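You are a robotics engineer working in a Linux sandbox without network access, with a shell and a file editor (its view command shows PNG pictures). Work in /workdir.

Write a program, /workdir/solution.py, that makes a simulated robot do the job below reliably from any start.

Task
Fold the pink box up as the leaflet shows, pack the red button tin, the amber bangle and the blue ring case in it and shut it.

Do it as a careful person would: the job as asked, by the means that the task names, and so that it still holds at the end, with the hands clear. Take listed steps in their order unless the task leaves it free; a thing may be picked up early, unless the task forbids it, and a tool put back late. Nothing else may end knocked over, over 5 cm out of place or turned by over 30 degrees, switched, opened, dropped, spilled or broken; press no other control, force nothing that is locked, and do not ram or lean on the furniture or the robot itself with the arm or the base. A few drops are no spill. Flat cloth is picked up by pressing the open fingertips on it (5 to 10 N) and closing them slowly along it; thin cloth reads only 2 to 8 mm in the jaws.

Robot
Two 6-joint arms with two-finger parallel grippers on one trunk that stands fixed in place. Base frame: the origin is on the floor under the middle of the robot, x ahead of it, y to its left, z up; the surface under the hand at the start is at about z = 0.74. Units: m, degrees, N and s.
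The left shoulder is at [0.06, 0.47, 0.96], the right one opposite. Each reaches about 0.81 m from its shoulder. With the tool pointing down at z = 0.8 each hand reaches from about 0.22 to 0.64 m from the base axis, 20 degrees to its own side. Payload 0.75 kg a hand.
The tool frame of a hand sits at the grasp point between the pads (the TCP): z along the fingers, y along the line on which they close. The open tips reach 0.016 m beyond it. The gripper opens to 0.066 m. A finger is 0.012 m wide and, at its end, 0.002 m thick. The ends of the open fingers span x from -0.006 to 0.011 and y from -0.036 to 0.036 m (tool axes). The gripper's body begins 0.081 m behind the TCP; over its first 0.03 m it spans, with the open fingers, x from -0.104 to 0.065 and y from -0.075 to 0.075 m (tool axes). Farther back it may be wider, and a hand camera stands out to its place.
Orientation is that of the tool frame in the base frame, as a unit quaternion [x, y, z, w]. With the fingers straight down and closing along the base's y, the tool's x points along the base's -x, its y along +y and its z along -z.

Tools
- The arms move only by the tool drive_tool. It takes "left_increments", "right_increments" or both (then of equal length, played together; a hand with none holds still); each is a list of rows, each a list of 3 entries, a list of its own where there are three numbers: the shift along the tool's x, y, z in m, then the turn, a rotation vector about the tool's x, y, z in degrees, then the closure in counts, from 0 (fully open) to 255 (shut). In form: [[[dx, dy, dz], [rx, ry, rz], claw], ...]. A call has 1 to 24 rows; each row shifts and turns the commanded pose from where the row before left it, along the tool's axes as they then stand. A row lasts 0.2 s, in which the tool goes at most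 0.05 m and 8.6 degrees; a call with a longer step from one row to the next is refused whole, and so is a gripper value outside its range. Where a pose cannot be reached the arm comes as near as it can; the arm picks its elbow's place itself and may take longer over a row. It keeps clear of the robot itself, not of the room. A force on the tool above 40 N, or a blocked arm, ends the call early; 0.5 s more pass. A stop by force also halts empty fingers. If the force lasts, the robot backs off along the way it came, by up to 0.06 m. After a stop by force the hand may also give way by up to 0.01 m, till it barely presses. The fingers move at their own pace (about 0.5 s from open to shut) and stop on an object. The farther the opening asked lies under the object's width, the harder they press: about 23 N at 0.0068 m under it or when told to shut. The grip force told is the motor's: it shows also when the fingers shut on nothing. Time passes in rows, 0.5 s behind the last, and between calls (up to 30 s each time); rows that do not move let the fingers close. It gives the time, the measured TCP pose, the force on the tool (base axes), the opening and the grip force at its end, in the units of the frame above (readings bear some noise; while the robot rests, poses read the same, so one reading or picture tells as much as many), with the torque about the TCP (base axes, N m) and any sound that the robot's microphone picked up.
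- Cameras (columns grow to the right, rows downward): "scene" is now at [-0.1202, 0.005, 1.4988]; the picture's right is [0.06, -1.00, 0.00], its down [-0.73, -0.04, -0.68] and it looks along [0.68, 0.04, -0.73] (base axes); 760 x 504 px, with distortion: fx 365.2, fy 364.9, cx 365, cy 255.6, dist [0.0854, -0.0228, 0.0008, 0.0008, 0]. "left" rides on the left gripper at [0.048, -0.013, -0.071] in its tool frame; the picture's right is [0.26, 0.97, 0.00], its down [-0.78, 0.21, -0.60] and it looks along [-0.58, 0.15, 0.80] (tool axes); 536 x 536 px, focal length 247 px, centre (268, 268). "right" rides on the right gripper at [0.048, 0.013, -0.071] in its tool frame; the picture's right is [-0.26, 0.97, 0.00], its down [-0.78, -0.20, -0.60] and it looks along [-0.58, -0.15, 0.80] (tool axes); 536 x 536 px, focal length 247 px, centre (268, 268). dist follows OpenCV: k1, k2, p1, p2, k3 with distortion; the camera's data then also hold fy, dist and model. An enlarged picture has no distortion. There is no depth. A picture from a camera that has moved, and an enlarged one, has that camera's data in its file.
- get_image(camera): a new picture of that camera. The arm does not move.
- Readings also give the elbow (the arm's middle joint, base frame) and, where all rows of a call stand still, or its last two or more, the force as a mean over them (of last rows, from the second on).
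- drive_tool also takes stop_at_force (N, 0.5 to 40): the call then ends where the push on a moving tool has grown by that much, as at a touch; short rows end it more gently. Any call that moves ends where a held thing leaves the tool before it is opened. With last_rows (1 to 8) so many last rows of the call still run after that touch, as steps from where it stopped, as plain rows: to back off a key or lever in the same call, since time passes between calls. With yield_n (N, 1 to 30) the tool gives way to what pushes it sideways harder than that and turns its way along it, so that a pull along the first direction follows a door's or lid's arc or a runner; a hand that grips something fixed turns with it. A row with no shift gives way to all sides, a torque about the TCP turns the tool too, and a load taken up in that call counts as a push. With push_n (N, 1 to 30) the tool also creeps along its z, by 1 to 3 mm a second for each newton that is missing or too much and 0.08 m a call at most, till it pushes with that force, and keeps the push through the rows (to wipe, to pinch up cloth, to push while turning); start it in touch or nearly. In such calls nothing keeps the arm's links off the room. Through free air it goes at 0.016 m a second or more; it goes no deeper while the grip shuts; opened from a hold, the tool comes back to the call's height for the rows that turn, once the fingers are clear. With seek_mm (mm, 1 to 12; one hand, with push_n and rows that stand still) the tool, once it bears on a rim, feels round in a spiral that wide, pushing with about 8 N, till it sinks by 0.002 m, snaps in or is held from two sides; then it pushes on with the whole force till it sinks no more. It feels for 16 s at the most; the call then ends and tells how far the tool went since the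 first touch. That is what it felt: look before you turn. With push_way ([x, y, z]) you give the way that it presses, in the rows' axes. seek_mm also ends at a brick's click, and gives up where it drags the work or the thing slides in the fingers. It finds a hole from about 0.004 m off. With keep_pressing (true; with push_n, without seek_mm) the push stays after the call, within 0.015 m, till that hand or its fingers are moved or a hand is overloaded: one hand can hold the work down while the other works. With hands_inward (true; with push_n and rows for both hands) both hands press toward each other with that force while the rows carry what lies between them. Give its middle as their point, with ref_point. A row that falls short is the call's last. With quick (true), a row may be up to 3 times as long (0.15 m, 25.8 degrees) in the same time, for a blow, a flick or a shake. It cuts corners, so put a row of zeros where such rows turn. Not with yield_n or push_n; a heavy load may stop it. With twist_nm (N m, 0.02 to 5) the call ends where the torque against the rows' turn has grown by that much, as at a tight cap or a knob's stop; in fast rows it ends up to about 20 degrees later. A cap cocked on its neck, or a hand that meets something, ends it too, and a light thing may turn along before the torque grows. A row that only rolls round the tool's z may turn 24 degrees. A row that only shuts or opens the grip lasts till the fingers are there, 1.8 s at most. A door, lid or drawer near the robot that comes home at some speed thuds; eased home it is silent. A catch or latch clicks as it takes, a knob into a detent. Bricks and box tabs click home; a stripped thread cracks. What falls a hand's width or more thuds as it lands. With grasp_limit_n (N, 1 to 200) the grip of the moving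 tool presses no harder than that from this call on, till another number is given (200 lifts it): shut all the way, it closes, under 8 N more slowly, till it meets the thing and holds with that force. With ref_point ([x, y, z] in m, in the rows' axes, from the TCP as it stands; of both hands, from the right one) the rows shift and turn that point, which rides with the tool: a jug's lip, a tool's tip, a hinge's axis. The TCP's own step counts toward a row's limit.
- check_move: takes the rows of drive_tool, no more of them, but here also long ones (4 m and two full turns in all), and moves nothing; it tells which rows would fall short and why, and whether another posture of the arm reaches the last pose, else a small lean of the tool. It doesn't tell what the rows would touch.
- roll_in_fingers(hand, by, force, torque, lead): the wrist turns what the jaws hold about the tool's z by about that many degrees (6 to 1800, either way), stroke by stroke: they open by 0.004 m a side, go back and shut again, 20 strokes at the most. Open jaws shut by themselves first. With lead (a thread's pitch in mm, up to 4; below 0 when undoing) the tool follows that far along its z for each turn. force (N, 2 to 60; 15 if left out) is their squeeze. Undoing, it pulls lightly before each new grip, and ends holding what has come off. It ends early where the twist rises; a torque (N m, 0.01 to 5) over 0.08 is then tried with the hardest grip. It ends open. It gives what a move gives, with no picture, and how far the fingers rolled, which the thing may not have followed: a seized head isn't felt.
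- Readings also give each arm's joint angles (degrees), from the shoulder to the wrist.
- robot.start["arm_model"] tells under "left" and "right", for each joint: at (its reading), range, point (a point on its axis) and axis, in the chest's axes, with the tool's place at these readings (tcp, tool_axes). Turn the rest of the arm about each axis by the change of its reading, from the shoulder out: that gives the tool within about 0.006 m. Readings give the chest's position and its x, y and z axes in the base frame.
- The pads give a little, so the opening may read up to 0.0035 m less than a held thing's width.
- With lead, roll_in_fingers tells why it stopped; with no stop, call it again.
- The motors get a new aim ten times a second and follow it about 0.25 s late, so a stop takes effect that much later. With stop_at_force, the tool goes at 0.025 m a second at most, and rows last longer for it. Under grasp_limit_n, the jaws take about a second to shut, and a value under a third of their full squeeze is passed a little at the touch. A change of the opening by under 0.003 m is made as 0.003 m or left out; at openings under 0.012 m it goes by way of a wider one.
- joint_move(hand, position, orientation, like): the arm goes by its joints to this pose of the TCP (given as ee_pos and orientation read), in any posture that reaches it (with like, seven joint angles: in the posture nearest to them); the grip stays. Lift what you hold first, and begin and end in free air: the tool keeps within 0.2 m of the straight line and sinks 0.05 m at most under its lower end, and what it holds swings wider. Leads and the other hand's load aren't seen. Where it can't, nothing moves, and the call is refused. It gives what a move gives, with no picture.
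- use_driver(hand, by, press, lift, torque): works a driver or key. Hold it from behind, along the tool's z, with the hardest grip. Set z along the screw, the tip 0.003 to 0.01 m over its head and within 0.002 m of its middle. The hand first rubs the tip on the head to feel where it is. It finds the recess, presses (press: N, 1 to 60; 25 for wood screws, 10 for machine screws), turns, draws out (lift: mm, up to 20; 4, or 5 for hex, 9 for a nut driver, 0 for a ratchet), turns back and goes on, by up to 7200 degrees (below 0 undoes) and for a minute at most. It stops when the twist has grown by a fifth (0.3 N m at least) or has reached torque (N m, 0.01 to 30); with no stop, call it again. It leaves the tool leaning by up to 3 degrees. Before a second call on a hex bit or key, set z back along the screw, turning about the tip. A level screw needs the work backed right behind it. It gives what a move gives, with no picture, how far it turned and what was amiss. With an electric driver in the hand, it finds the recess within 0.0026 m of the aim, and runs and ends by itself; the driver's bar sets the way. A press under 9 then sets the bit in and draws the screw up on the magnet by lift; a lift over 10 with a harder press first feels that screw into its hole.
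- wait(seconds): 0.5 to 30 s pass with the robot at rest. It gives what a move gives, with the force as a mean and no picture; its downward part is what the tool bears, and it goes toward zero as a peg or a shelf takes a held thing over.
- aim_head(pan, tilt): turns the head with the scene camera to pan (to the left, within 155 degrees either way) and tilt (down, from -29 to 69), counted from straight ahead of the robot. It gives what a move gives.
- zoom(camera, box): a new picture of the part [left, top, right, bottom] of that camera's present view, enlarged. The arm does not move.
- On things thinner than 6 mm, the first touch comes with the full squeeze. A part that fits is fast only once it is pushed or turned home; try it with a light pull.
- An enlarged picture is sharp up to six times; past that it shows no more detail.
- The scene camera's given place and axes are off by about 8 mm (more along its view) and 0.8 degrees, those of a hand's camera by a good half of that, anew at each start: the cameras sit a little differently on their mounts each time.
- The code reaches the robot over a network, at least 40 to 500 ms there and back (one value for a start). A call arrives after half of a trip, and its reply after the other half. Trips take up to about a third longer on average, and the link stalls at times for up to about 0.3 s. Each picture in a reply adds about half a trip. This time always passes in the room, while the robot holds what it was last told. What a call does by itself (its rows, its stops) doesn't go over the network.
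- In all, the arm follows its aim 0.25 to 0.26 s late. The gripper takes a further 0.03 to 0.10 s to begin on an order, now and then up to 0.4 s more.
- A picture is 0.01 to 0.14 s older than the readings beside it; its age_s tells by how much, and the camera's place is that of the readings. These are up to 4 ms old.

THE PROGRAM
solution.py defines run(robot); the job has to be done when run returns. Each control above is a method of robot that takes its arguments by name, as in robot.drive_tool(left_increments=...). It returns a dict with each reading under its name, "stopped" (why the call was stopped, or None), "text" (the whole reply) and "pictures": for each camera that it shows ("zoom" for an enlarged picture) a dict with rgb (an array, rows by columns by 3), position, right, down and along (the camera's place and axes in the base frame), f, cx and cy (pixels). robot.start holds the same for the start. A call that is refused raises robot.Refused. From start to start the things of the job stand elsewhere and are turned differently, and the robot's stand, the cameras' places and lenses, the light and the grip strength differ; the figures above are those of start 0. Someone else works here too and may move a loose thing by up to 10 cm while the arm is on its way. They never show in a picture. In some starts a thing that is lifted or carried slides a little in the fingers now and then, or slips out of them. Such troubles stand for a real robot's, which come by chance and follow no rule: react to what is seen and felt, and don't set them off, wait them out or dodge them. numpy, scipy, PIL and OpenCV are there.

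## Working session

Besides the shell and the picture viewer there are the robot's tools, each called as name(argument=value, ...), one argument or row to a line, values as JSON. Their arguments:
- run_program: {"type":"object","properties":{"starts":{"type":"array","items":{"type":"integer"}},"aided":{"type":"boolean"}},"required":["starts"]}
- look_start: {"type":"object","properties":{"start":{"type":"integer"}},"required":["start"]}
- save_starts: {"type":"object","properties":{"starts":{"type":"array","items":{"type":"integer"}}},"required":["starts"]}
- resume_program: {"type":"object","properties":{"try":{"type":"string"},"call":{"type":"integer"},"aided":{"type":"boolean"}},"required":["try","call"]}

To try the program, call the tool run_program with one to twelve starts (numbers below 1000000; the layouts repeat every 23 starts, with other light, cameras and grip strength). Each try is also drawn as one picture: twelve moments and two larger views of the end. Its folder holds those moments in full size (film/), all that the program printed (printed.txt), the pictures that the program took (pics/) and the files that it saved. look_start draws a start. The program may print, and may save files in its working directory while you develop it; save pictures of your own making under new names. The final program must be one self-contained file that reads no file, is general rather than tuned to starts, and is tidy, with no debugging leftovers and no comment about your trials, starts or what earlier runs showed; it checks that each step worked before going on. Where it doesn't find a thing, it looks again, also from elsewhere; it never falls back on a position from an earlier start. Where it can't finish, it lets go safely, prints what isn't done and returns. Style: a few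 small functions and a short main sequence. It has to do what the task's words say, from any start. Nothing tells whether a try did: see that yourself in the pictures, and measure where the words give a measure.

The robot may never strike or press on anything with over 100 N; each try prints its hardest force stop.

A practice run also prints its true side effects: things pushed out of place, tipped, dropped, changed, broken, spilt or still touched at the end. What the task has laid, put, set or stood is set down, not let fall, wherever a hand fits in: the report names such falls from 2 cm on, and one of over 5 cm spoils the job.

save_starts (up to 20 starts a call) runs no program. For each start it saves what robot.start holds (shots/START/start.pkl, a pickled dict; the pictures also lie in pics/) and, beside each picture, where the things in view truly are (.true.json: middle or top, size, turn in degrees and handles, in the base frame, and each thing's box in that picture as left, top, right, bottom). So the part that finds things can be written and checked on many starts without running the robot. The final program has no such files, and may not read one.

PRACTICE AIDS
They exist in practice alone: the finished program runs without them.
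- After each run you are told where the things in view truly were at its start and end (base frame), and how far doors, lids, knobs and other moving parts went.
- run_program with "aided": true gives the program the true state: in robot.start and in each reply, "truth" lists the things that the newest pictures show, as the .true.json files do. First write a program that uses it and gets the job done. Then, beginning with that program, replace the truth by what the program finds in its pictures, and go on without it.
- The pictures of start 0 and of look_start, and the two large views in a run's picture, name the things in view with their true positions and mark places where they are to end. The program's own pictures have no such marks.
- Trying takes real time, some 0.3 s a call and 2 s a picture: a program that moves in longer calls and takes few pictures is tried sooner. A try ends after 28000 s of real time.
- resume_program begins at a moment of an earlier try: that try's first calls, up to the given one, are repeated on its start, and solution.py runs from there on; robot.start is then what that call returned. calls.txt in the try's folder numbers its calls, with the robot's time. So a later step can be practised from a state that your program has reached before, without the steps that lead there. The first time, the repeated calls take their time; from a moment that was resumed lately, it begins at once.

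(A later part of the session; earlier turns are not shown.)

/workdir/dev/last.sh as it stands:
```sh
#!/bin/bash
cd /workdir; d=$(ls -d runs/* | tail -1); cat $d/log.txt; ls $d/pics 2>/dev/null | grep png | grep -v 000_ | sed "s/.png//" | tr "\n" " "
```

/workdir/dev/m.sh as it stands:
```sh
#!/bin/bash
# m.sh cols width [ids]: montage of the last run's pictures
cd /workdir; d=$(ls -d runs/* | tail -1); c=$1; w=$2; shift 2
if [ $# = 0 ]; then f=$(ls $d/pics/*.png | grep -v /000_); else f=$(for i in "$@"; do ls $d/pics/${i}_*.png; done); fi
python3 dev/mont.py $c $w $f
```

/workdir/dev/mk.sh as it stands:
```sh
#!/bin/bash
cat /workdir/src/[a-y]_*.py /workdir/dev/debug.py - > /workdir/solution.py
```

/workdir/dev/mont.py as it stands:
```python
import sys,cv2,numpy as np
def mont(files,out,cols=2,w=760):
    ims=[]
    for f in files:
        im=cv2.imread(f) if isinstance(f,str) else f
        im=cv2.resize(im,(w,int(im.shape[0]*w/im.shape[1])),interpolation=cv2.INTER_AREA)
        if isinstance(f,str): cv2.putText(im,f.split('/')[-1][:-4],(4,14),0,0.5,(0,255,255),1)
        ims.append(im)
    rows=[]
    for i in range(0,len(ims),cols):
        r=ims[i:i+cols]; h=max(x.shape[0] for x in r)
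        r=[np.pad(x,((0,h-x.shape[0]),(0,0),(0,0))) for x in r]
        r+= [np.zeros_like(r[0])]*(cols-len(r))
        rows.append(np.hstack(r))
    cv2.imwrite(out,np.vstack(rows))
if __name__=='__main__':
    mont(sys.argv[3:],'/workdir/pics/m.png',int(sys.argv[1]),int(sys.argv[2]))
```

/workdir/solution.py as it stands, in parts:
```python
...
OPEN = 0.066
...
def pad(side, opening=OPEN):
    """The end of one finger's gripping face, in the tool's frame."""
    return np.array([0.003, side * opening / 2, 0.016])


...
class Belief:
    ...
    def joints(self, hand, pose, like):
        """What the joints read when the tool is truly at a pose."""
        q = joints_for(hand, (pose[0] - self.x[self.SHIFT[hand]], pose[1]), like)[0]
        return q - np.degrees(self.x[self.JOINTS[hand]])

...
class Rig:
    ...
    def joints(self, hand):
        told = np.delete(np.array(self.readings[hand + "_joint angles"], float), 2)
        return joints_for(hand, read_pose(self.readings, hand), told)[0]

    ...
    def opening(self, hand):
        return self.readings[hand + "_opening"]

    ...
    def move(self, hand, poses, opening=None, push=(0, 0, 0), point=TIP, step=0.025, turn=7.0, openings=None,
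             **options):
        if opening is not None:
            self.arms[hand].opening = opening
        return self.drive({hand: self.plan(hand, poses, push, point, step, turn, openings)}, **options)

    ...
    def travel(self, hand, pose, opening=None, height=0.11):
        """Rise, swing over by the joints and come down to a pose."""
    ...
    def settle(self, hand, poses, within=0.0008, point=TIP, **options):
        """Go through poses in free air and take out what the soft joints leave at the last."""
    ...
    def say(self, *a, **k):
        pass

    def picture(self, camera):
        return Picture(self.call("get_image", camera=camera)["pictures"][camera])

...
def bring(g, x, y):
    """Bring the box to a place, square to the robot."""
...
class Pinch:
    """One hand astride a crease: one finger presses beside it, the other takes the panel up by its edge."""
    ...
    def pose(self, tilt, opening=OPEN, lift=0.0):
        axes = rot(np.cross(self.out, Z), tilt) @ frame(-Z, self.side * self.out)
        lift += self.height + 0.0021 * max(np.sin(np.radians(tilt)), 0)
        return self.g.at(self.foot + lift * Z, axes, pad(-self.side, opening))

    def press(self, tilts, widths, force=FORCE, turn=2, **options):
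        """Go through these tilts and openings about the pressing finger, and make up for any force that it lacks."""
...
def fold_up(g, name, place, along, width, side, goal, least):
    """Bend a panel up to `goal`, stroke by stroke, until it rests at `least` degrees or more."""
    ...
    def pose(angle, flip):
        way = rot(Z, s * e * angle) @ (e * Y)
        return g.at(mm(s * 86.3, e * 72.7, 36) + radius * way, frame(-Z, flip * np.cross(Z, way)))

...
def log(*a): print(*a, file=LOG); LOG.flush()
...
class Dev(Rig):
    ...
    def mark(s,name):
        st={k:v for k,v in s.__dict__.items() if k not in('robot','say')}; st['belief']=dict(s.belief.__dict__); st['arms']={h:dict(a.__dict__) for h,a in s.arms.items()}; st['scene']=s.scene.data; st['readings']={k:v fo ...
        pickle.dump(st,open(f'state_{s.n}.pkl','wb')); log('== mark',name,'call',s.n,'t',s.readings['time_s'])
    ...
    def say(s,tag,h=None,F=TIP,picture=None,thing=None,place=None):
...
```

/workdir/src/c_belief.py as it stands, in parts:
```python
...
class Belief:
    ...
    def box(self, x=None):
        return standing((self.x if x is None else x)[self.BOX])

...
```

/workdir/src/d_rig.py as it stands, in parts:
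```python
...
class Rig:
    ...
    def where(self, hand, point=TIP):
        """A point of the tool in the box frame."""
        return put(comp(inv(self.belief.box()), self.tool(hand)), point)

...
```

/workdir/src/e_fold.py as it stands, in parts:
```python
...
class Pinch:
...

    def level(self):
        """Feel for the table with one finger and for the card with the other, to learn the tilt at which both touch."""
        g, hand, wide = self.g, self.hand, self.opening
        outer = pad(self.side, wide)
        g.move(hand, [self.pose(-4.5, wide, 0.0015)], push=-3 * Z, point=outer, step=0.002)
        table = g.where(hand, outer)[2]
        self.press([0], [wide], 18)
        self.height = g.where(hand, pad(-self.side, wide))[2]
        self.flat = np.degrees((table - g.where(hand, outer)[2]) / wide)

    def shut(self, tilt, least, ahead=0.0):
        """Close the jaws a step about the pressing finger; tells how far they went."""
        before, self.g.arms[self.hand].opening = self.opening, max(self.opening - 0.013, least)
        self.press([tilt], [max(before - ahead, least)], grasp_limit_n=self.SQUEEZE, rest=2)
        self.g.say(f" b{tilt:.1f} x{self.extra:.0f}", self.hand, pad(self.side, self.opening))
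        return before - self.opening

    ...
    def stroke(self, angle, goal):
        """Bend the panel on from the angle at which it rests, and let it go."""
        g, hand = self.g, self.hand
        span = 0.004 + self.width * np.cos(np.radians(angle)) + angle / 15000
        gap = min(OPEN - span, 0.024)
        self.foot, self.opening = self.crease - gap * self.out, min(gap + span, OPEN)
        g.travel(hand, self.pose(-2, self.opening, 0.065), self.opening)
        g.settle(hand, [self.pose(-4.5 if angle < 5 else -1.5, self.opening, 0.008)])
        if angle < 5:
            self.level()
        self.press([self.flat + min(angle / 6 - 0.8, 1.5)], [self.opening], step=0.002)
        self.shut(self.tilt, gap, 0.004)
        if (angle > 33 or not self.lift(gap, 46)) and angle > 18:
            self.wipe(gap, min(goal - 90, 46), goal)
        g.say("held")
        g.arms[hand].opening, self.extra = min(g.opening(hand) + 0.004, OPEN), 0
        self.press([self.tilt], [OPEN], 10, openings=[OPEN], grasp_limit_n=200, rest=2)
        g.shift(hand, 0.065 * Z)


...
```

View /workdir/runs/063_start0/film.png

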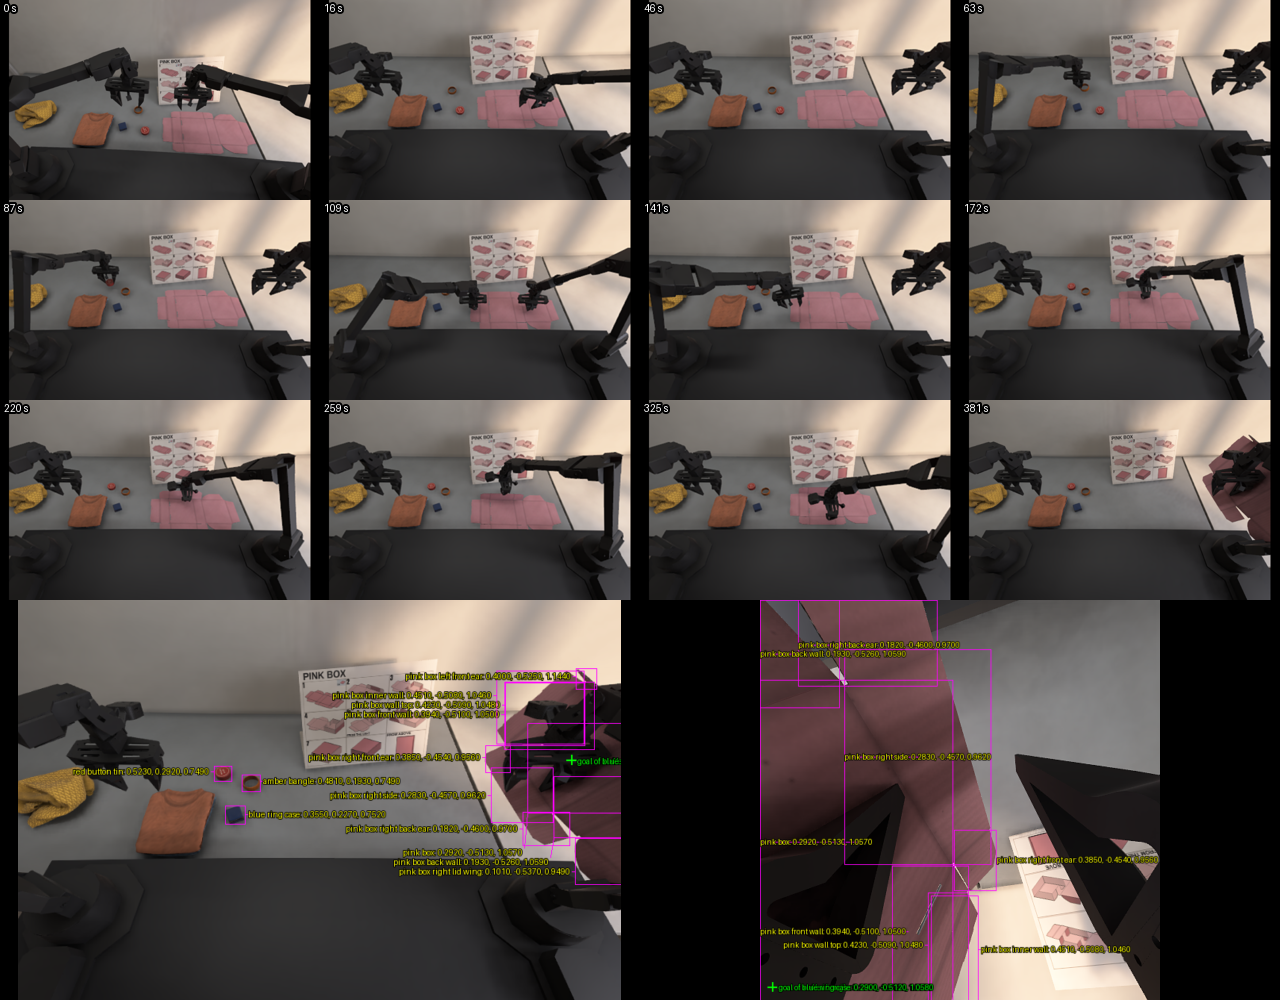

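```bash
cd /workdir && cp runs/063_start0/state_75.pkl dev/state.pkl && dev/mk.sh <<'E'
def main(g):
    fold_up(g, "far", (0.34, -0.15), -0.02, 0.052, -1, 138, 72)
    bring(g,0.39,-0.15)
    g.mark('far done')
    p=Pinch(g,"right","near",-0.02,0.052,1)
    hand='right'
    def both(tag):
        g.say(tag+' in',hand,pad(-1,g.opening(hand))); g.say(tag+' out',hand,pad(1,g.opening(hand))); log('   q',g.joints(hand).round(1)); g.picture('right')
    gap=0.01
    p.foot,p.opening=p.crease-gap*p.out,OPEN
    g.travel(hand,p.pose(-2,OPEN,0.065),OPEN); both('over')
    g.settle(hand,[p.pose(-4.5,OPEN,0.008)]); both('settled')
    outer=pad(1)
    g.move(hand,[p.pose(-4.5,OPEN,0.0015)],push=-3*Z,point=outer,step=0.002); both('felt')
    p.press([0],[OPEN],18); both('p18')
    p.press([-3],[OPEN],step=0.002); both('p22')
E
grep -n "near" runs/035_*/solution.py | head -30
```

```text
99:    """Elbow-up joint angles for a pose (nearest to `like`), and the reach that is left."""
162:    for s, side in ((1, "far"), (-1, "near")):
778:NAMES={'front wall':'front','wall top':'top','inner wall':'inner','back wall':'back','lid':'lid','lid flap':'flap','left side':'far','right side':'near','left front ear':'far front ear','left back ear':'far back ear','right front ear':'near front ear','right back ear':'near back ear','left lid wing':'far wing','right lid wing':'near wing'}
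834:    for wall,s in (('near',-1),('far',1)):
835:        if s>0: slide(g,{'left':mm(0,160,2),'right':mm(0,-200,2)},np.array([0.33,-0.14,0.0])); g.track(); g.mark('near_ears')
```

resume_program(
  try="063_start0",
  call=75,
  aided=true,
)

```text
start 0: the program ran to its end; ended at 290 s after 62 calls; force stops 0; side effects: flat box is still touched; picture: runs/064_start0/film.png
truly, at the start (base frame, m): pink box middle [0.363, -0.201, 0.741], turned -179.0 degrees; red button tin middle [0.335, 0.09, 0.749], turned -156.0 degrees; pink box inside top [0.363, -0.202, 0.742], turned -179.0 degrees; amber bangle middle [0.491, 0.152, 0.749], turned -136.0 degrees; blue ring case middle [0.355, 0.227, 0.752], turned 24.0 degrees; pink box front wall middle [0.362, -0.099, 0.741], turned to -0.0 degrees (shut 90.0, open 0.0); pink box wall top middle [0.361, -0.069, 0.741], turned to -0.0 degrees (shut 90.0, open 0.0); pink box right front ear middle [0.249, -0.1, 0.741], turned to -0.0 degrees (shut 90.0, open 0.0); pink box inner wall middle [0.361, -0.041, 0.741], turned to -0.0 degrees (shut 90.0, open 0.0); pink box right side middle [0.251, -0.202, 0.741], turned to -0.0 degrees (shut 90.0, open 0.0); pink box left front ear middle [0.474, -0.097, 0.741], turned to -0.0 degrees (shut 90.0, open 0.0); pink box left side middle [0.476, -0.199, 0.741], turned to -0.0 degrees (shut 90.0, open 0.0); pink box back wall middle [0.365, -0.303, 0.741], turned to -0.0 degrees (shut 90.0, open 0.0); pink box right back ear middle [0.253, -0.304, 0.741], turned to 0.0 degrees (shut 90.0, open 0.0); pink box left back ear middle [0.477, -0.3, 0.741], turned to 0.0 degrees (shut 90.0, open 0.0); pink box lid middle [0.366, -0.4, 0.741], turned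 to 0.0 degrees (shut 90.0, open 0.0)
truly, at the end (base frame, m): pink box middle [0.398, -0.152, 0.741], turned 179.0 degrees; red button tin middle [0.523, 0.292, 0.749], turned -156.0 degrees; pink box inside top [0.398, -0.153, 0.742], turned 179.0 degrees; amber bangle middle [0.481, 0.193, 0.749], turned -140.0 degrees; blue ring case middle [0.355, 0.227, 0.752], turned 24.0 degrees; pink box right side middle [0.285, -0.15, 0.741], turned to 0.0 degrees (shut 90.0, open 0.0); pink box right back ear middle [0.284, -0.252, 0.741], turned to 0.2 degrees (shut 90.0, open 0.0); pink box right front ear middle [0.286, -0.048, 0.742], turned to 0.6 degrees (shut 90.0, open 0.0); pink box back wall middle [0.396, -0.254, 0.741], turned to 0.0 degrees (shut 90.0, open 0.0); pink box front wall middle [0.399, -0.05, 0.741], turned to 0.2 degrees (shut 90.0, open 0.0); pink box wall top middle [0.399, -0.021, 0.741], turned to -0.1 degrees (shut 90.0, open 0.0); pink box right lid wing middle [0.293, -0.353, 0.741], turned to 0.2 degrees (shut 90.0, open 0.0); pink box left side middle [0.488, -0.153, 0.767], turned to 80.0 degrees (shut 90.0, open 0.0); pink box inner wall middle [0.4, 0.008, 0.742], turned to 0.1 degrees (shut 90.0, open 0.0); pink box lid middle [0.395, -0.351, 0.741], turned to -0.0 degrees (shut 90.0, open 0.0); pink box left back ear middle [0.488, -0.254, 0.767], turned to -1.2 degrees (shut 90.0, open 0.0)
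truly, parts that move: pink box front wall turns from 90 (shut) to 0 (open) degrees: -0 at the start, -0 to 0.6 on the way, 0.2 at the end; pink box wall top turns from 90 (shut) to 0 (open) degrees: -0 at the start, -0.1 to -0 on the way, -0.1 at the end; pink box right front ear turns from 90 (shut) to 0 (open) degrees: -0 at the start, -0 to 0.7 on the way, 0.6 at the end; pink box inner wall turns from 90 (shut) to 0 (open) degrees: -0 at the start, -0 to 0.1 on the way, 0.1 at the end; pink box right side turns from 90 (shut) to 0 (open) degrees: -0 at the start, -0 to -0 on the way, 0 at the end; pink box left front ear turns from 90 (shut) to 0 (open) degrees: -0 at the start, -3.8 to -0 on the way, -1.2 at the end; pink box left side turns from 90 (shut) to 0 (open) degrees: -0 at the start, -0 to 137.5 on the way, 80 at the end; pink box back wall turns from 90 (shut) to 0 (open) degrees: -0 at the start, -0 to 0.1 on the way, 0 at the end
```

```bash
cd /workdir && dev/last.sh | tail -22 | cut -c1-200; dev/m.sh 3 420
```

```text
110 wiped x1 r [ 76.7 -26.9   8.6] F[ 6.  2. 22.] op10/0  box[ 2 -1  1]-0 
111 held     box[ 2 -1  1]-0 
116 measured 346 0.93 0.000 <far 80/80> at[ 335 -162   -1] far=80 box[ 3 -2  1]-0 
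124 measured 477 0.99 0.000  at[ 394 -150   -1]  box[ 4 -2  1]-0 
== mark far done call 124 t 272.6
125 over in r [-76.5 -20.2  68.4] F[-1. -0.  1.] op66/0  box[ 4 -2  1]-0 
125 over out r [-142.3  -19.9   66.3] F[-1. -0.  1.] op66/0  box[ 4 -2  1]-0 
   q [ 52.8  18.5 113.7  -0.1  47.1 -35.6]
130 settled in r [-77.1 -19.3   9.7] F[-2. -2.  0.] op66/0  box[ 4 -2  1]-0 
130 settled out r [-142.7  -19.3    4.5] F[-2. -2.  0.] op66/0  box[ 4 -2  1]-0 
   q [ 54.4  26.7 116.   -4.9  35.7 -30.3]
132 felt in r [-76.7 -18.7   4.2] F[ 0. -0.  9.] op66/0  box[ 4 -2  1]-0 
132 felt out r [-142.3  -18.8   -1.1] F[ 0. -0.  9.] op66/0  box[ 4 -2  1]-0 
   q [ 54.3  27.5 116.1  -5.   34.4 -30.3]
134 p18 in  r [-78.1 -20.7   1.3] F[ 1.  0. 15.] op66/1  box[ 4 -2  1]-0 
134 p18 out r [-144.2  -20.6    1.8] F[ 1.  0. 15.] op66/1  box[ 4 -2  1]-0 
   q [ 52.1  28.5 113.8   2.2  38.7 -38.2]
136 p22 in  r [-78.2 -20.9   1.2] F[ 4.  4. 23.] op66/1  box[ 4 -2  1]-0 
136 p22 out r [-144.2  -20.8   -1.2] F[ 4.  4. 23.] op66/1  box[ 4 -2  1]-0 
   q [ 53.1  27.9 115.5  -1.   35.9 -34.6]
== mark end call 137 t 289.1
123_zoom 145_zoom 155_zoom 157_right 162_right 164_right 167_right 169_right 
```

View /workdir/pics/m.png

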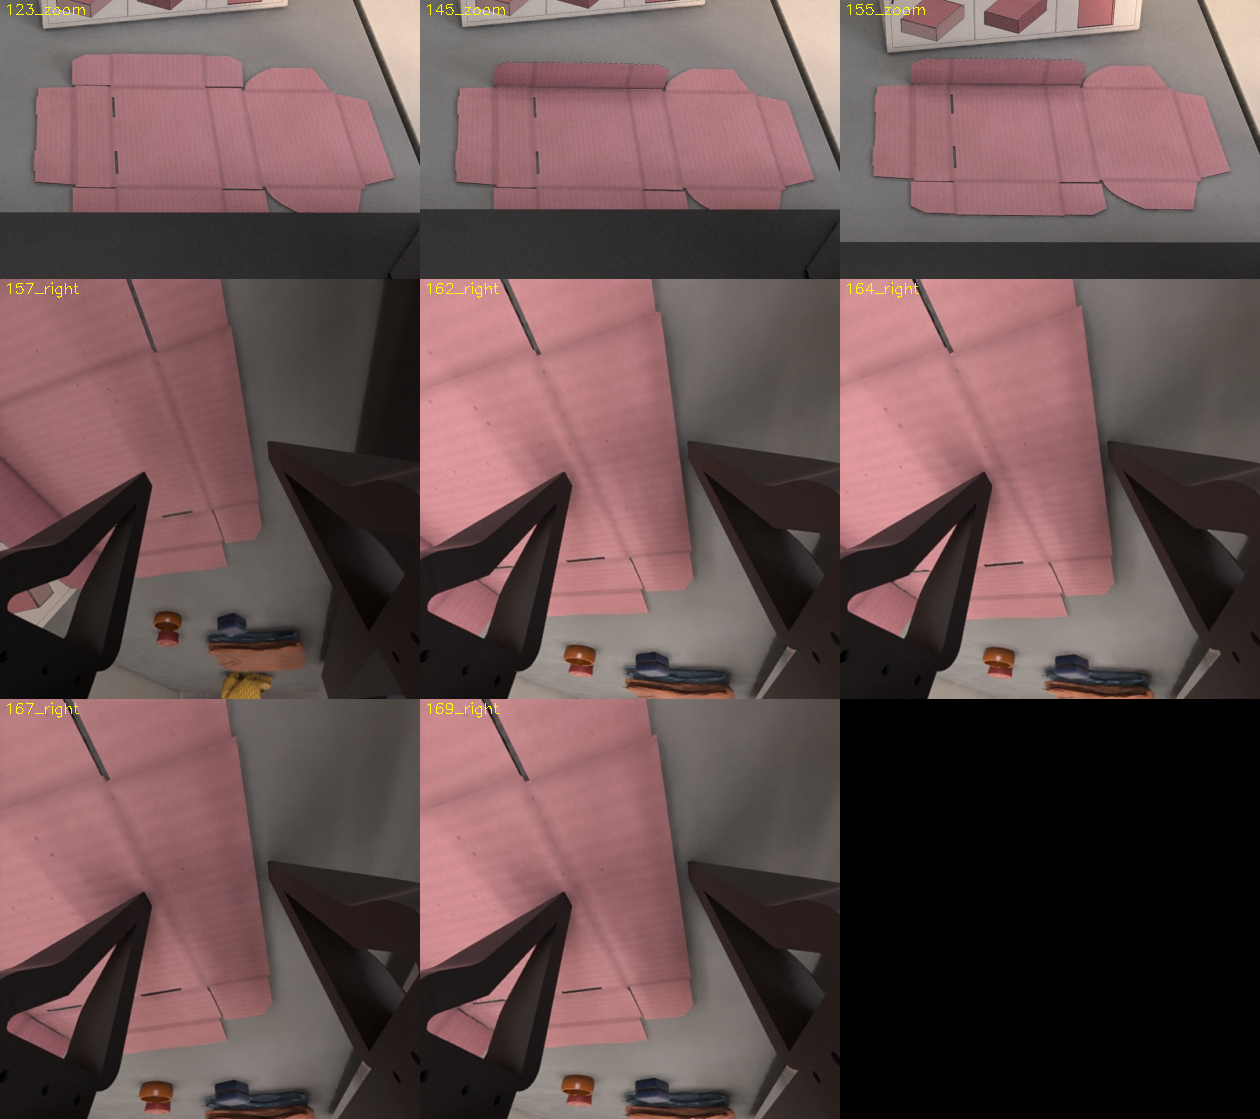

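```bash
cd /workdir && python3 - <<'E'
import re
s=open('src/e_fold.py').read()
a=s.index('    def level(self):'); b=s.index('    def shut(self, tilt')
s=s[:a]+'''    def meet_edge(self):
        """Learn the tilt at which one finger is on the card and the other on the table, and slide that up to the edge."""
        def feel(inward):
            pose = self.pose(self.flat - 4, wide, 0.004)
            g.move(hand, [(pose[0] + 0.001 * inward * ahead, pose[1])], push=-4 * Z + min(inward, 3) * ahead,
                   point=outer, step=0.002, rest=2)
            g.say("felt", hand, outer)
            return g.where(hand, outer)

        g, hand, wide = self.g, self.hand, self.opening
        outer, ahead = pad(self.side, wide), g.belief.box()[1] @ -self.out
        table = feel(0)[2]
        self.press([2], [wide], 18)
        g.say("level", hand, outer)
        self.height = g.where(hand, pad(-self.side, wide))[2]
        self.flat = 2 + np.degrees((table - g.where(hand, outer)[2]) / wide)
        feel(0)
        for inward in (10, 14, 18):
            edge = feel(inward)
            if (edge - self.crease) @ self.out < self.width - 0.003:
                break
        self.foot = g.where(hand, pad(-self.side, wide)) * [1, 1, 0]

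'''+s[b:]
a=s.index('        span = 0.004 + self.width'); b=s.index('        if (angle > 33 or')
s=s[:a]+'''        span = self.width * np.cos(np.radians(angle)) + (0.004 + angle / 15000 if angle > 5 else 0)
        gap = min(OPEN - span, 0.024 if angle > 5 else 0.018)
        self.foot, self.opening = self.crease - (gap if angle > 5 else gap - 0.005) * self.out, min(gap + span, OPEN)
        g.travel(hand, self.pose(-2, self.opening, 0.065), self.opening)
        g.settle(hand, [self.pose(-1.5 if angle > 5 else -6, self.opening, 0.01)])
        if angle <= 5:
            self.meet_edge()
        self.press([self.flat + min(angle / 5, 4)], [self.opening], step=0.002)
        g.say(f"pressed {self.flat:.1f}", hand, pad(self.side, self.opening))
        self.shut(self.tilt, gap, 0.004 if angle > 5 else 0)
'''+s[b:]
open('src/e_fold.py','w').write(s)
E
cp runs/064_start0/state_124.pkl dev/state.pkl && dev/mk.sh <<'E'
def main(g):
    fold_up(g, "near", (0.39, -0.15), -0.02, 0.052, 1, 138, 72)
E
```

```text
(no output)
```

resume_program(
  try="064_start0",
  call=49,
  aided=true,
)

```text
start 0: the program ran to its end; ended at 1193 s after 550 calls; force stops 0; side effects: none; picture: runs/065_start0/film.png
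truly, at the start (base frame, m): pink box middle [0.363, -0.201, 0.741], turned -179.0 degrees; red button tin middle [0.335, 0.09, 0.749], turned -156.0 degrees; pink box inside top [0.363, -0.202, 0.742], turned -179.0 degrees; amber bangle middle [0.491, 0.152, 0.749], turned -136.0 degrees; blue ring case middle [0.355, 0.227, 0.752], turned 24.0 degrees; pink box front wall middle [0.362, -0.099, 0.741], turned to -0.0 degrees (shut 90.0, open 0.0); pink box wall top middle [0.361, -0.069, 0.741], turned to -0.0 degrees (shut 90.0, open 0.0); pink box right front ear middle [0.249, -0.1, 0.741], turned to -0.0 degrees (shut 90.0, open 0.0); pink box inner wall middle [0.361, -0.041, 0.741], turned to -0.0 degrees (shut 90.0, open 0.0); pink box right side middle [0.251, -0.202, 0.741], turned to -0.0 degrees (shut 90.0, open 0.0); pink box left front ear middle [0.474, -0.097, 0.741], turned to -0.0 degrees (shut 90.0, open 0.0); pink box left side middle [0.476, -0.199, 0.741], turned to -0.0 degrees (shut 90.0, open 0.0); pink box back wall middle [0.365, -0.303, 0.741], turned to -0.0 degrees (shut 90.0, open 0.0); pink box right back ear middle [0.253, -0.304, 0.741], turned to 0.0 degrees (shut 90.0, open 0.0); pink box left back ear middle [0.477, -0.3, 0.741], turned to 0.0 degrees (shut 90.0, open 0.0); pink box lid middle [0.366, -0.4, 0.741], turned to 0.0 degrees (shut 90.0, open 0.0)
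truly, at the end (base frame, m): pink box middle [0.361, -0.206, 0.741], turned -178.0 degrees; red button tin middle [0.523, 0.292, 0.749], turned -156.0 degrees; pink box inside top [0.361, -0.207, 0.743], turned -178.0 degrees; amber bangle middle [0.481, 0.193, 0.749], turned -140.0 degrees; blue ring case middle [0.355, 0.227, 0.752], turned 24.0 degrees; small folded orange t-shirt middle [0.34, 0.385, 0.771], turned -89.0 degrees; small folded blue t-shirt middle [0.343, 0.389, 0.75], turned -91.0 degrees; pink box right lid wing middle [0.264, -0.411, 0.741], turned to 0.0 degrees (shut 90.0, open 0.0); pink box lid middle [0.366, -0.405, 0.741], turned to 0.0 degrees (shut 90.0, open 0.0); pink box lid flap middle [0.368, -0.498, 0.741], turned to 0.0 degrees (shut 90.0, open 0.0); pink box right back ear middle [0.251, -0.31, 0.741], turned to 0.0 degrees (shut 90.0, open 0.0); pink box back wall middle [0.363, -0.308, 0.741], turned to -0.0 degrees (shut 90.0, open 0.0); pink box left lid wing middle [0.468, -0.406, 0.741], turned to 0.0 degrees (shut 90.0, open 0.0); pink box right side middle [0.248, -0.209, 0.741], turned to 0.0 degrees (shut 90.0, open 0.0); pink box left back ear middle [0.476, -0.304, 0.741], turned to 0.0 degrees (shut 90.0, open 0.0); pink box inner wall middle [0.356, -0.046, 0.741], turned to 0.0 degrees (shut 90.0, open 0.0)
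truly, parts that move: pink box front wall turns from 90 (shut) to 0 (open) degrees: -0 at the start, -0 to -0 on the way, 0 at the end; pink box wall top turns from 90 (shut) to 0 (open) degrees: -0 at the start, -0 to -0 on the way, 0 at the end; pink box right front ear turns from 90 (shut) to 0 (open) degrees: -0 at the start, -0 to -0 on the way, 0 at the end; pink box inner wall turns from 90 (shut) to 0 (open) degrees: -0 at the start, -0 to -0 on the way, 0 at the end; pink box right side turns from 90 (shut) to 0 (open) degrees: -0 at the start, -0 to -0 on the way, 0 at the end; pink box left front ear turns from 90 (shut) to 0 (open) degrees: -0 at the start, -0 to -0 on the way, 0 at the end; pink box left side turns from 90 (shut) to 0 (open) degrees: -0 at the start, -0 to -0 on the way, 0 at the end; pink box back wall turns from 90 (shut) to 0 (open) degrees: -0 at the start, -0 to -0 on the way, -0 at the end
```

```bash
cd /workdir && head -3 runs/064_start0/calls.txt; grep -n "272\.[0-9] s" runs/064_start0/calls.txt; dev/last.sh | cut -c1-160
```

```text
1 0.9 s joint_move
2 1.9 s joint_move
3 4.9 s drive_tool
123:123 272.6 s drive_tool
124:124 272.8 s zoom
130 felt    r [-142.1  -20.2    1.2] F[-1. -1. 16.] op66/0  box[-31 -51   1]2 
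131 level   r [-144.3  -24.     4.2] F[-0. -1. 12.] op66/0  box[-33 -53   1]2 
132 felt    r [-143.   -24.     1.6] F[-0.  1.  1.] op66/0  box[-32 -53   1]2 
133 felt    r [-122.8  -26.6    3.3] F[-2. -2.  1.] op66/0  box[-31 -53   1]2 
134 pressed -0.6 r [-125.3  -29.6    1.2] F[-1.  0. 17.] op66/0  box[-32 -54   1]2 
135  b-0.6 x11 r [-123.3  -30.3    1.4] F[ 2.  4. 19.] op60/5  box[-32 -54   1]2 
136  b4.0 x13 r [-115.1  -34.     4.9] F[ 3.  3. 20.] op49/2  box[-34 -56   1]3 
136 held     box[-34 -56   1]3 
140 measured 14 0.80 0.208 <near 0/0> at[ 394 -150   -1]  box[-33 -56   1]3 
142 measured 354 0.99 0.000 <near 1/0> at[ 357 -203    2]  box[ 4 -3  1]0 
155 measured 50 0.87 0.095  at[ 358 -154    1]  box[  3 -52   1]1 
157 measured 368 0.99 0.000  at[ 357 -203    2]  box[ 4 -3  1]0 
171 measured 54 0.87 0.091  at[ 358 -156    1]  box[  3 -50   1]1 
173 measured 369 0.99 0.000  at[ 357 -203    2]  box[ 4 -3  1]0 
187 measured 56 0.87 0.091  at[ 358 -156    2]  box[  3 -50   1]0 
189 measured 370 0.99 0.000  at[ 357 -203    2]  box[ 4 -3  1]0 
203 measured 58 0.87 0.094  at[ 357 -155    2]  box[  4 -51   1]0 
205 measured 371 0.99 0.000  at[ 357 -203    2]  box[ 4 -3  1]0 
219 measured 60 0.87 0.089  at[ 357 -157    2]  box[  4 -49   1]0 
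221 measured 376 0.99 0.000  at[ 358 -203    2]  box[ 3 -3  1]0 
235 measured 65 0.87 0.090  at[ 357 -156    2]  box[  4 -50   1]0 
237 measured 372 0.99 0.000  at[ 358 -203    2]  box[ 3 -3  1]0 
237 TROUBLE the box does not slide  box[ 3 -3  1]0 
238 measured 373 0.99 0.000 <near 1/0> at[ 358 -204    2]  box[ 3 -2  1]0 
252 measured 66 0.88 0.087  at[ 357 -157    2]  box[  4 -49   1]0 
254 measured 372 0.99 0.000  at[ 358 -204    2]  box[ 3 -2  1]0 
268 measured 65 0.88 0.086  at[ 357 -158    2]  box[  4 -48   1]0 
270 measured 379 0.99 0.000  at[ 358 -204    2]  box[ 3 -2  1]0 
283 measured 72 0.88 0.082  at[ 357 -160    2]  box[  4 -46   1]0 
285 measured 374 0.99 0.000  at[ 358 -204    2]  box[ 3 -2  1]0 
299 measured 68 0.87 0.089  at[ 357 -156    2]  box[  4 -50   1]0 
301 measured 372 0.99 0.000  at[ 358 -204    2]  box[ 3 -2  1]0 
315 measured 63 0.87 0.092  at[ 357 -155    2]  box[  4 -51   1]0 
317 measured 376 0.99 0.000  at[ 358 -204    2]  box[ 3 -2  1]0 
329 measured 61 0.87 0.091  at[ 357 -155    2]  box[  4 -51   1]0 
331 measured 373 0.99 0.000  at[ 358 -203    2]  box[ 3 -3  1]0 
331 TROUBLE the box does not slide  box[ 3 -3  1]0 
332 measured 374 0.99 0.000 <near 1/0> at[ 358 -204    2]  box[ 3 -2  1]0 
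346 measured 67 0.87 0.088  at[ 357 -157    2]  box[  4 -49   1]0 
348 measured 380 0.99 0.000  at[ 358 -204    2]  box[ 3 -2  1]0 
361 measured 66 0.87 0.088  at[ 357 -157    2]  box[  4 -49   1]0 
363 measured 372 0.99 0.000  at[ 358 -204    2]  box[ 3 -2  1]0 
376 measured 68 0.88 0.085  at[ 357 -158    2]  box[  4 -48   1]0 
378 measured 379 0.99 0.000  at[ 358 -204    2]  box[ 3 -2  1]0 
391 measured 67 0.87 0.088  at[ 357 -157    2]  box[  4 -49   1]0 
393 measured 374 0.99 0.000  at[ 358 -204    2]  box[ 3 -2  1]0 
405 measured 67 0.88 0.085  at[ 357 -158    2]  box[  4 -48   1]0 
407 measured 374 0.99 0.000  at[ 358 -204    2]  box[ 3 -2  1]0 
419 measured 67 0.87 0.088  at[ 357 -157    2]  box[  4 -49   1]0 
421 measured 378 0.99 0.000  at[ 358 -204    2]  box[ 3 -2  1]0 
421 TROUBLE the box does not slide  box[ 3 -2  1]0 
422 measured 371 0.99 0.000 <near 1/0> at[ 358 -204    2]  box[ 3 -2  1]0 
433 measured 67 0.87 0.088  at[ 357 -157    2]  box[  4 -49   1]0 
435 measured 374 0.99 0.000  at[ 358 -204    2]  box[ 3 -2  1]0 
448 measured 64 0.87 0.091  at[ 357 -155    2]  box[  4 -51   1]0 
450 measured 377 0.99 0.000  at[ 358 -204    2]  box[ 3 -2  1]0 
462 measured 68 0.87 0.088  at[ 357 -157    2]  box[  4 -49   1]0 
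464 measured 375 0.99 0.000  at[ 358 -204    2]  box[ 3 -2  1]0 
476 measured 68 0.87 0.086  at[ 357 -158    2]  box[  4 -48   1]0 
478 measured 375 0.99 0.000  at[ 358 -204    2]  box[ 3 -2  1]0 
490 measured 68 0.87 0.088  at[ 356 -157    2]  box[  5 -49   1]0 
492 measured 373 0.99 0.000  at[ 358 -204    2]  box[ 3 -2  1]0 
502 measured 71 0.88 0.082  at[ 356 -159    2]  box[  5 -47   1]0 
504 measured 377 0.99 0.000  at[ 358 -204    2]  box[ 3 -2  1]0 
504 TROUBLE the box does not slide  box[ 3 -2  1]0 
505 measured 380 0.99 0.000 <near 1/0> at[ 358 -204    2]  box[ 3 -2  1]0 
516 measured 68 0.87 0.089  at[ 356 -157    2]  box[  5 -49   1]0 
518 measured 376 0.99 0.000  at[ 358 -204    2]  box[ 3 -2  1]0 
531 measured 68 0.88 0.084  at[ 356 -158    2]  box[  5 -48   1]0 
533 measured 376 0.99 0.000  at[ 358 -204    2]  box[ 3 -2  1]0 
546 measured 65 0.87 0.090  at[ 356 -156    2]  box[  5 -50   1]0 
548 measured 375 0.99 0.000  at[ 358 -204    2]  box[ 3 -2  1]0 
559 measured 68 0.87 0.085  at[ 356 -158    2]  box[  5 -48   1]0 
561 measured 377 0.99 0.000  at[ 358 -204    2]  box[ 3 -2  1]0 
572 measured 68 0.87 0.086  at[ 357 -158    2]  box[  4 -48   1]0 
574 measured 375 0.99 0.000  at[ 358 -204    2]  box[ 3 -2  1]0 
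586 measured 66 0.87 0.089  at[ 356 -156    2]  box[  5 -50   1]0 
588 measured 378 0.99 0.000  at[ 358 -204    2]  box[ 3 -2  1]0 
588 TROUBLE the box does not slide  box[ 3 -2  1]0 
589 measured 381 0.99 0.000 <near 1/0> at[ 358 -204    2]  box[ 3 -2  1]0 
601 measured 67 0.87 0.089  at[ 356 -156    2]  box[  5 -50   1]0 
603 measured 375 0.99 0.000  at[ 358 -204    2]  box[ 3 -2  1]0 
615 measured 68 0.87 0.089  at[ 356 -156    2]  box[  5 -50   1]0 
617 measured 376 0.99 0.000  at[ 358 -204    2]  box[ 3 -2  1]0 
629 measured 66 0.87 0.089  at[ 356 -156    2]  box[  5 -50   1]0 
631 measured 373 0.99 0.000  at[ 358 -204    2]  box[ 3 -2  1]0 
643 measured 68 0.88 0.086  at[ 356 -158    2]  box[  5 -48   1]0 
645 measured 381 0.99 0.000  at[ 358 -204    2]  box[ 3 -2  1]0 
657 measured 68 0.87 0.087  at[ 356 -157    2]  box[  5 -49   1]0 
659 measured 380 0.99 0.000  at[ 358 -204    2]  box[ 3 -2  1]0 
671 measured 68 0.87 0.085  at[ 356 -158    2]  box[  5 -48   1]0 
673 measured 381 0.99 0.000  at[ 358 -204    2]  box[ 3 -2  1]0 
673 TROUBLE the box does not slide  box[ 3 -2  1]0 
674 measured 375 0.99 0.000 <near 1/0> at[ 358 -204    2]  box[ 3 -2  1]0 
Traceback (most recent call last):
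  File "solution.py", line 1522, in run
    try: main(g)
         ~~~~^^^
  File "solution.py", line 1526, in main
    fold_up(g, "near", (0.39, -0.15), -0.02, 0.052, 1, 138, 72)
    ~~~~~~~^^^^^^^^^^^^^^^^^^^^^^^^^^^^^^^^^^^^^^^^^^^^^^^^^^^^
  File "solution.py", line 1028, in fold_up
    g.repeat(stroke, lambda: g.survey({name: (0, 110)})[name] >= least, f"the {name} panel does not stay up", tries=7)
    ~~~~~~~~^^^^^^^^^^^^^^^^^^^^^^^^^^^^^^^^^^^^^^^^^^^^^^^^^^^^^^^^^^^^^^^^^^^^^^^^^^^^^^^^^^^^^^^^^^^^^^^^^^^^^^^^^^
  File "solution.py", line 821, in repeat
    raise Trouble(failure)
<run_path>.Trouble: the near panel does not stay up

== mark end call 674 t 1189.6
085_zoom 086_zoom 087_zoom 103_zoom 104_zoom 105_zoom 122_zoom 123_zoom 124_zoom 140_zoom 141_zoom 142_zoom 159_zoom 160_zoom 161_zoom 177_zoom 178_zoom 179_zoo
```

resume_program(
  try="064_start0",
  call=124,
  aided=true,
)

```text
start 0: the program ran to its end; ended at 369 s after 47 calls; force stops 0; side effects: flat box is still touched; flat box flap is still touched; flat box right dust is still touched; picture: runs/066_start0/film.png
truly, at the start (base frame, m): pink box middle [0.363, -0.201, 0.741], turned -179.0 degrees; red button tin middle [0.335, 0.09, 0.749], turned -156.0 degrees; pink box inside top [0.363, -0.202, 0.742], turned -179.0 degrees; amber bangle middle [0.491, 0.152, 0.749], turned -136.0 degrees; blue ring case middle [0.355, 0.227, 0.752], turned 24.0 degrees; pink box front wall middle [0.362, -0.099, 0.741], turned to -0.0 degrees (shut 90.0, open 0.0); pink box wall top middle [0.361, -0.069, 0.741], turned to -0.0 degrees (shut 90.0, open 0.0); pink box right front ear middle [0.249, -0.1, 0.741], turned to -0.0 degrees (shut 90.0, open 0.0);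 pink box inner wall middle [0.361, -0.041, 0.741], turned to -0.0 degrees (shut 90.0, open 0.0); pink box right side middle [0.251, -0.202, 0.741], turned to -0.0 degrees (shut 90.0, open 0.0); pink box left front ear middle [0.474, -0.097, 0.741], turned to -0.0 degrees (shut 90.0, open 0.0); pink box left side middle [0.476, -0.199, 0.741], turned to -0.0 degrees (shut 90.0, open 0.0); pink box back wall middle [0.365, -0.303, 0.741], turned to -0.0 degrees (shut 90.0, open 0.0); pink box right back ear middle [0.253, -0.304, 0.741], turned to 0.0 degrees (shut 90.0, open 0.0); pink box left back ear middle [0.477, -0.3, 0.741], turned to 0.0 degrees (shut 90.0, open 0.0); pink box lid middle [0.366, -0.4, 0.741], turned to 0.0 degrees (shut 90.0, open 0.0)
truly, at the end (base frame, m): pink box middle [0.29, -0.509, 1.054], turned 92.0 degrees; red button tin middle [0.523, 0.292, 0.749], turned -156.0 degrees; pink box inside top [0.288, -0.508, 1.054], turned 92.0 degrees; amber bangle middle [0.481, 0.193, 0.749], turned -140.0 degrees; blue ring case middle [0.355, 0.227, 0.752], turned 24.0 degrees; pink box right side middle [0.288, -0.45, 0.962], turned to 30.5 degrees (shut 90.0, open 0.0); pink box right back ear middle [0.186, -0.451, 0.963], turned to 0.2 degrees (shut 90.0, open 0.0); pink box back wall middle [0.228, -0.53, 1.044], turned to -122.4 degrees (shut 90.0, open 0.0); pink box right front ear middle [0.39, -0.448, 0.961], turned to 0.6 degrees (shut 90.0, open 0.0); pink box right lid wing middle [0.166, -0.509, 0.943], turned to 15.8 degrees (shut 90.0, open 0.0); pink box front wall middle [0.392, -0.508, 1.053], turned to 0.4 degrees (shut 90.0, open 0.0); pink box lid middle [0.172, -0.558, 1.032], turned to 116.3 degrees (shut 90.0,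 open 0.0); pink box left side middle [0.291, -0.526, 1.147], turned to 79.6 degrees (shut 90.0, open 0.0); pink box wall top middle [0.421, -0.507, 1.053], turned to -0.0 degrees (shut 90.0, open 0.0); pink box left back ear middle [0.189, -0.528, 1.148], turned to -1.2 degrees (shut 90.0, open 0.0); pink box inner wall middle [0.449, -0.506, 1.053], turned to 0.2 degrees (shut 90.0, open 0.0)
truly, parts that move: pink box front wall turns from 90 (shut) to 0 (open) degrees: -0 at the start, -0 to 0.6 on the way, 0.4 at the end; pink box wall top turns from 90 (shut) to 0 (open) degrees: -0 at the start, -0.1 to -0 on the way, -0 at the end; pink box right front ear turns from 90 (shut) to 0 (open) degrees: -0 at the start, -0 to 0.7 on the way, 0.6 at the end; pink box inner wall turns from 90 (shut) to 0 (open) degrees: -0 at the start, -0 to 0.2 on the way, 0.2 at the end; pink box right side turns from 90 (shut) to 0 (open) degrees: -0 at the start, -0 to 57.4 on the way, 30.5 at the end; pink box left front ear turns from 90 (shut) to 0 (open) degrees: -0 at the start, -3.8 to -0 on the way, -1.2 at the end; pink box left side turns from 90 (shut) to 0 (open) degrees: -0 at the start, -0 to 137.5 on the way, 79.6 at the end; pink box back wall turns from 90 (shut) to 0 (open) degrees: -0 at the start, -122.4 to 0.1 on the way, -122.4 at the end
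```

```bash
cd /workdir && cat > dev/last.sh <<'E'
#!/bin/bash
# last.sh [lines]: the head of the last run's log
cd /workdir; d=$(ls -d runs/* | tail -1); head -${1:-60} $d/log.txt | cut -c1-170; echo "($(wc -l < $d/log.txt) lines)"
E
dev/last.sh
```

```text
128 felt    r [-144.   -20.8   -1.2] F[-1. -2. 14.] op66/0  box[ 4 -2  1]-0 
129 level   r [-146.3  -22.7    3.7] F[ 0. -2. 17.] op66/0  box[ 4 -2  1]-0 
130 felt    r [-146.8  -22.3   -1.2] F[2. 1. 4.] op66/0  box[ 4 -2  1]-0 
131 felt    r [-145.6  -22.1   -0.8] F[-12.  -5.  17.] op66/1  box[ 4 -2  1]-0 
132 felt    r [-141.3  -21.3   -0.9] F[-9. -4. 11.] op66/0  box[ 4 -2  1]-0 
133 felt    r [-129.8  -22.    -1. ] F[-6. -2.  5.] op66/1  box[12 -3  1]-0 
134 pressed -2.3 r [-130.9  -23.4   -0.9] F[ 2. -0. 19.] op66/0  box[13 -3  1]-0 
135  b-2.3 x6 r [-128.8  -24.2   -0.8] F[ 6.  5. 18.] op64/6  box[12 -3  1]-0 
136  b4.0 x7 r [-129.4  -25.8    6.4] F[ 3.  2. 22.] op63/6 near=7.6 box[11 -3  1]1 
137  b11.0 x8 r [-128.2  -25.8   13.1] F[ 1.  2. 20.] op63/7 near=15 box[11 -4  1]1 
138  b18.0 x7 r [-117.3  -26.6   16.6] F[ 2.  2. 23.] op51/0 near=2.7 box[ 9 -4  1]1 
138 held     box[ 9 -4  1]1 
142 measured 474 0.99 0.000 <near 3/3> at[ 400 -153    0]  box[ 3 -1  1]-0 
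147 felt    r [-143.5  -22.3   -1.1] F[-1. -1. 11.] op66/0  box[ 3 -1  1]-0 
148 level   r [-146.2  -23.8    4.1] F[-1. -3. 18.] op66/0  box[ 3 -1  1]-0 
149 felt    r [-146.4  -23.7   -1. ] F[2. 1. 5.] op66/0  box[ 3 -1  1]-0 
150 felt    r [-142.2  -22.7   -0.8] F[-10.  -4.  10.] op66/1  box[ 3 -1  1]-0 
151 felt    r [-138.5  -22.8   -1. ] F[-8. -1.  7.] op66/1  box[ 3 -1  1]-0 
152 felt    r [-130.2  -23.2   -1. ] F[-6. -3.  7.] op66/0  box[10 -2  1]-0 
153 pressed -2.5 r [-130.6  -26.3   -0.2] F[ 3.  1. 16.] op66/1  box[12 -3  1]-0 
154  b-1.9 x4 r [-128.9  -26.1   -0.4] F[ 6.  5. 23.] op64/6  box[12 -3  1]-0 
155  b4.0 x7 r [-129.8  -27.9    6.3] F[ 3.  2. 19.] op63/6 near=10 box[10 -4  1]-0 
156  b11.0 x8 r [-128.5  -27.9   13.1] F[ 2.  3. 20.] op62/7 near=18 box[10 -4  1]-0 
157  b18.0 x5 r [-126.2  -27.7   19.6] F[-1.  1. 26.] op62/7 near=25 box[10 -4  1]-0 
158  b25.0 x1 r [-122.9  -27.6   26.2] F[-3.  0. 27.] op61/7 near=33 box[10 -4  1]-0 
159  b32.0 x-2 r [-118.8  -27.3   32.1] F[-5. -3. 26.] op60/7 near=41 box[10 -4  1]-0 
160  b39.0 x-4 r [-113.3  -26.9   37.9] F[-6. -3. 25.] op58/6 near=49 box[10 -4  1]-0 
161  b46.0 x-4 r [-107.7  -26.4   42.3] F[-6. -4. 25.] op57/7 near=57 box[10 -4  1]-0 
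162 held     box[10 -4  1]-0 
166 measured 0 0.00 0.000 <near 110/30> at[ 400 -153    0] near=30 back=-121 lid=115 nW=16 box[-110 -356  314]-88 64
168 measured 111 0.67 0.221 <near 52/30> at[ 341 -679   93]  box[-51 170 314]179 64
170 measured 111 0.67 0.227 <near 46/30> at[ 341 -677   93]  box[-51 168 314]179 64
    g.repeat(stroke, lambda: g.survey({name: (0, 110)})[name] >= least, f"the {name} panel does not stay up", tries=7)
    ~~~~~~~~^^^^^^^^^^^^^^^^^^^^^^^^^^^^^^^^^^^^^^^^^^^^^^^^^^^^^^^^^^^^^^^^^^^^^^^^^^^^^^^^^^^^^^^^^^^^^^^^^^^^^^^^^^
  File "solution.py", line 819, in repeat
    if worked():
       ~~~~~~^^
  File "solution.py", line 1028, in <lambda>
    g.repeat(stroke, lambda: g.survey({name: (0, 110)})[name] >= least, f"the {name} panel does not stay up", tries=7)
                             ~~~~~~~~^^^^^^^^^^^^^^^^^^
  File "solution.py", line 809, in survey
    raise Trouble("the box is not to be seen as it should be")
<run_path>.Trouble: the box is not to be seen as it should be

== mark end call 171 t 362.5
(45 lines)
```

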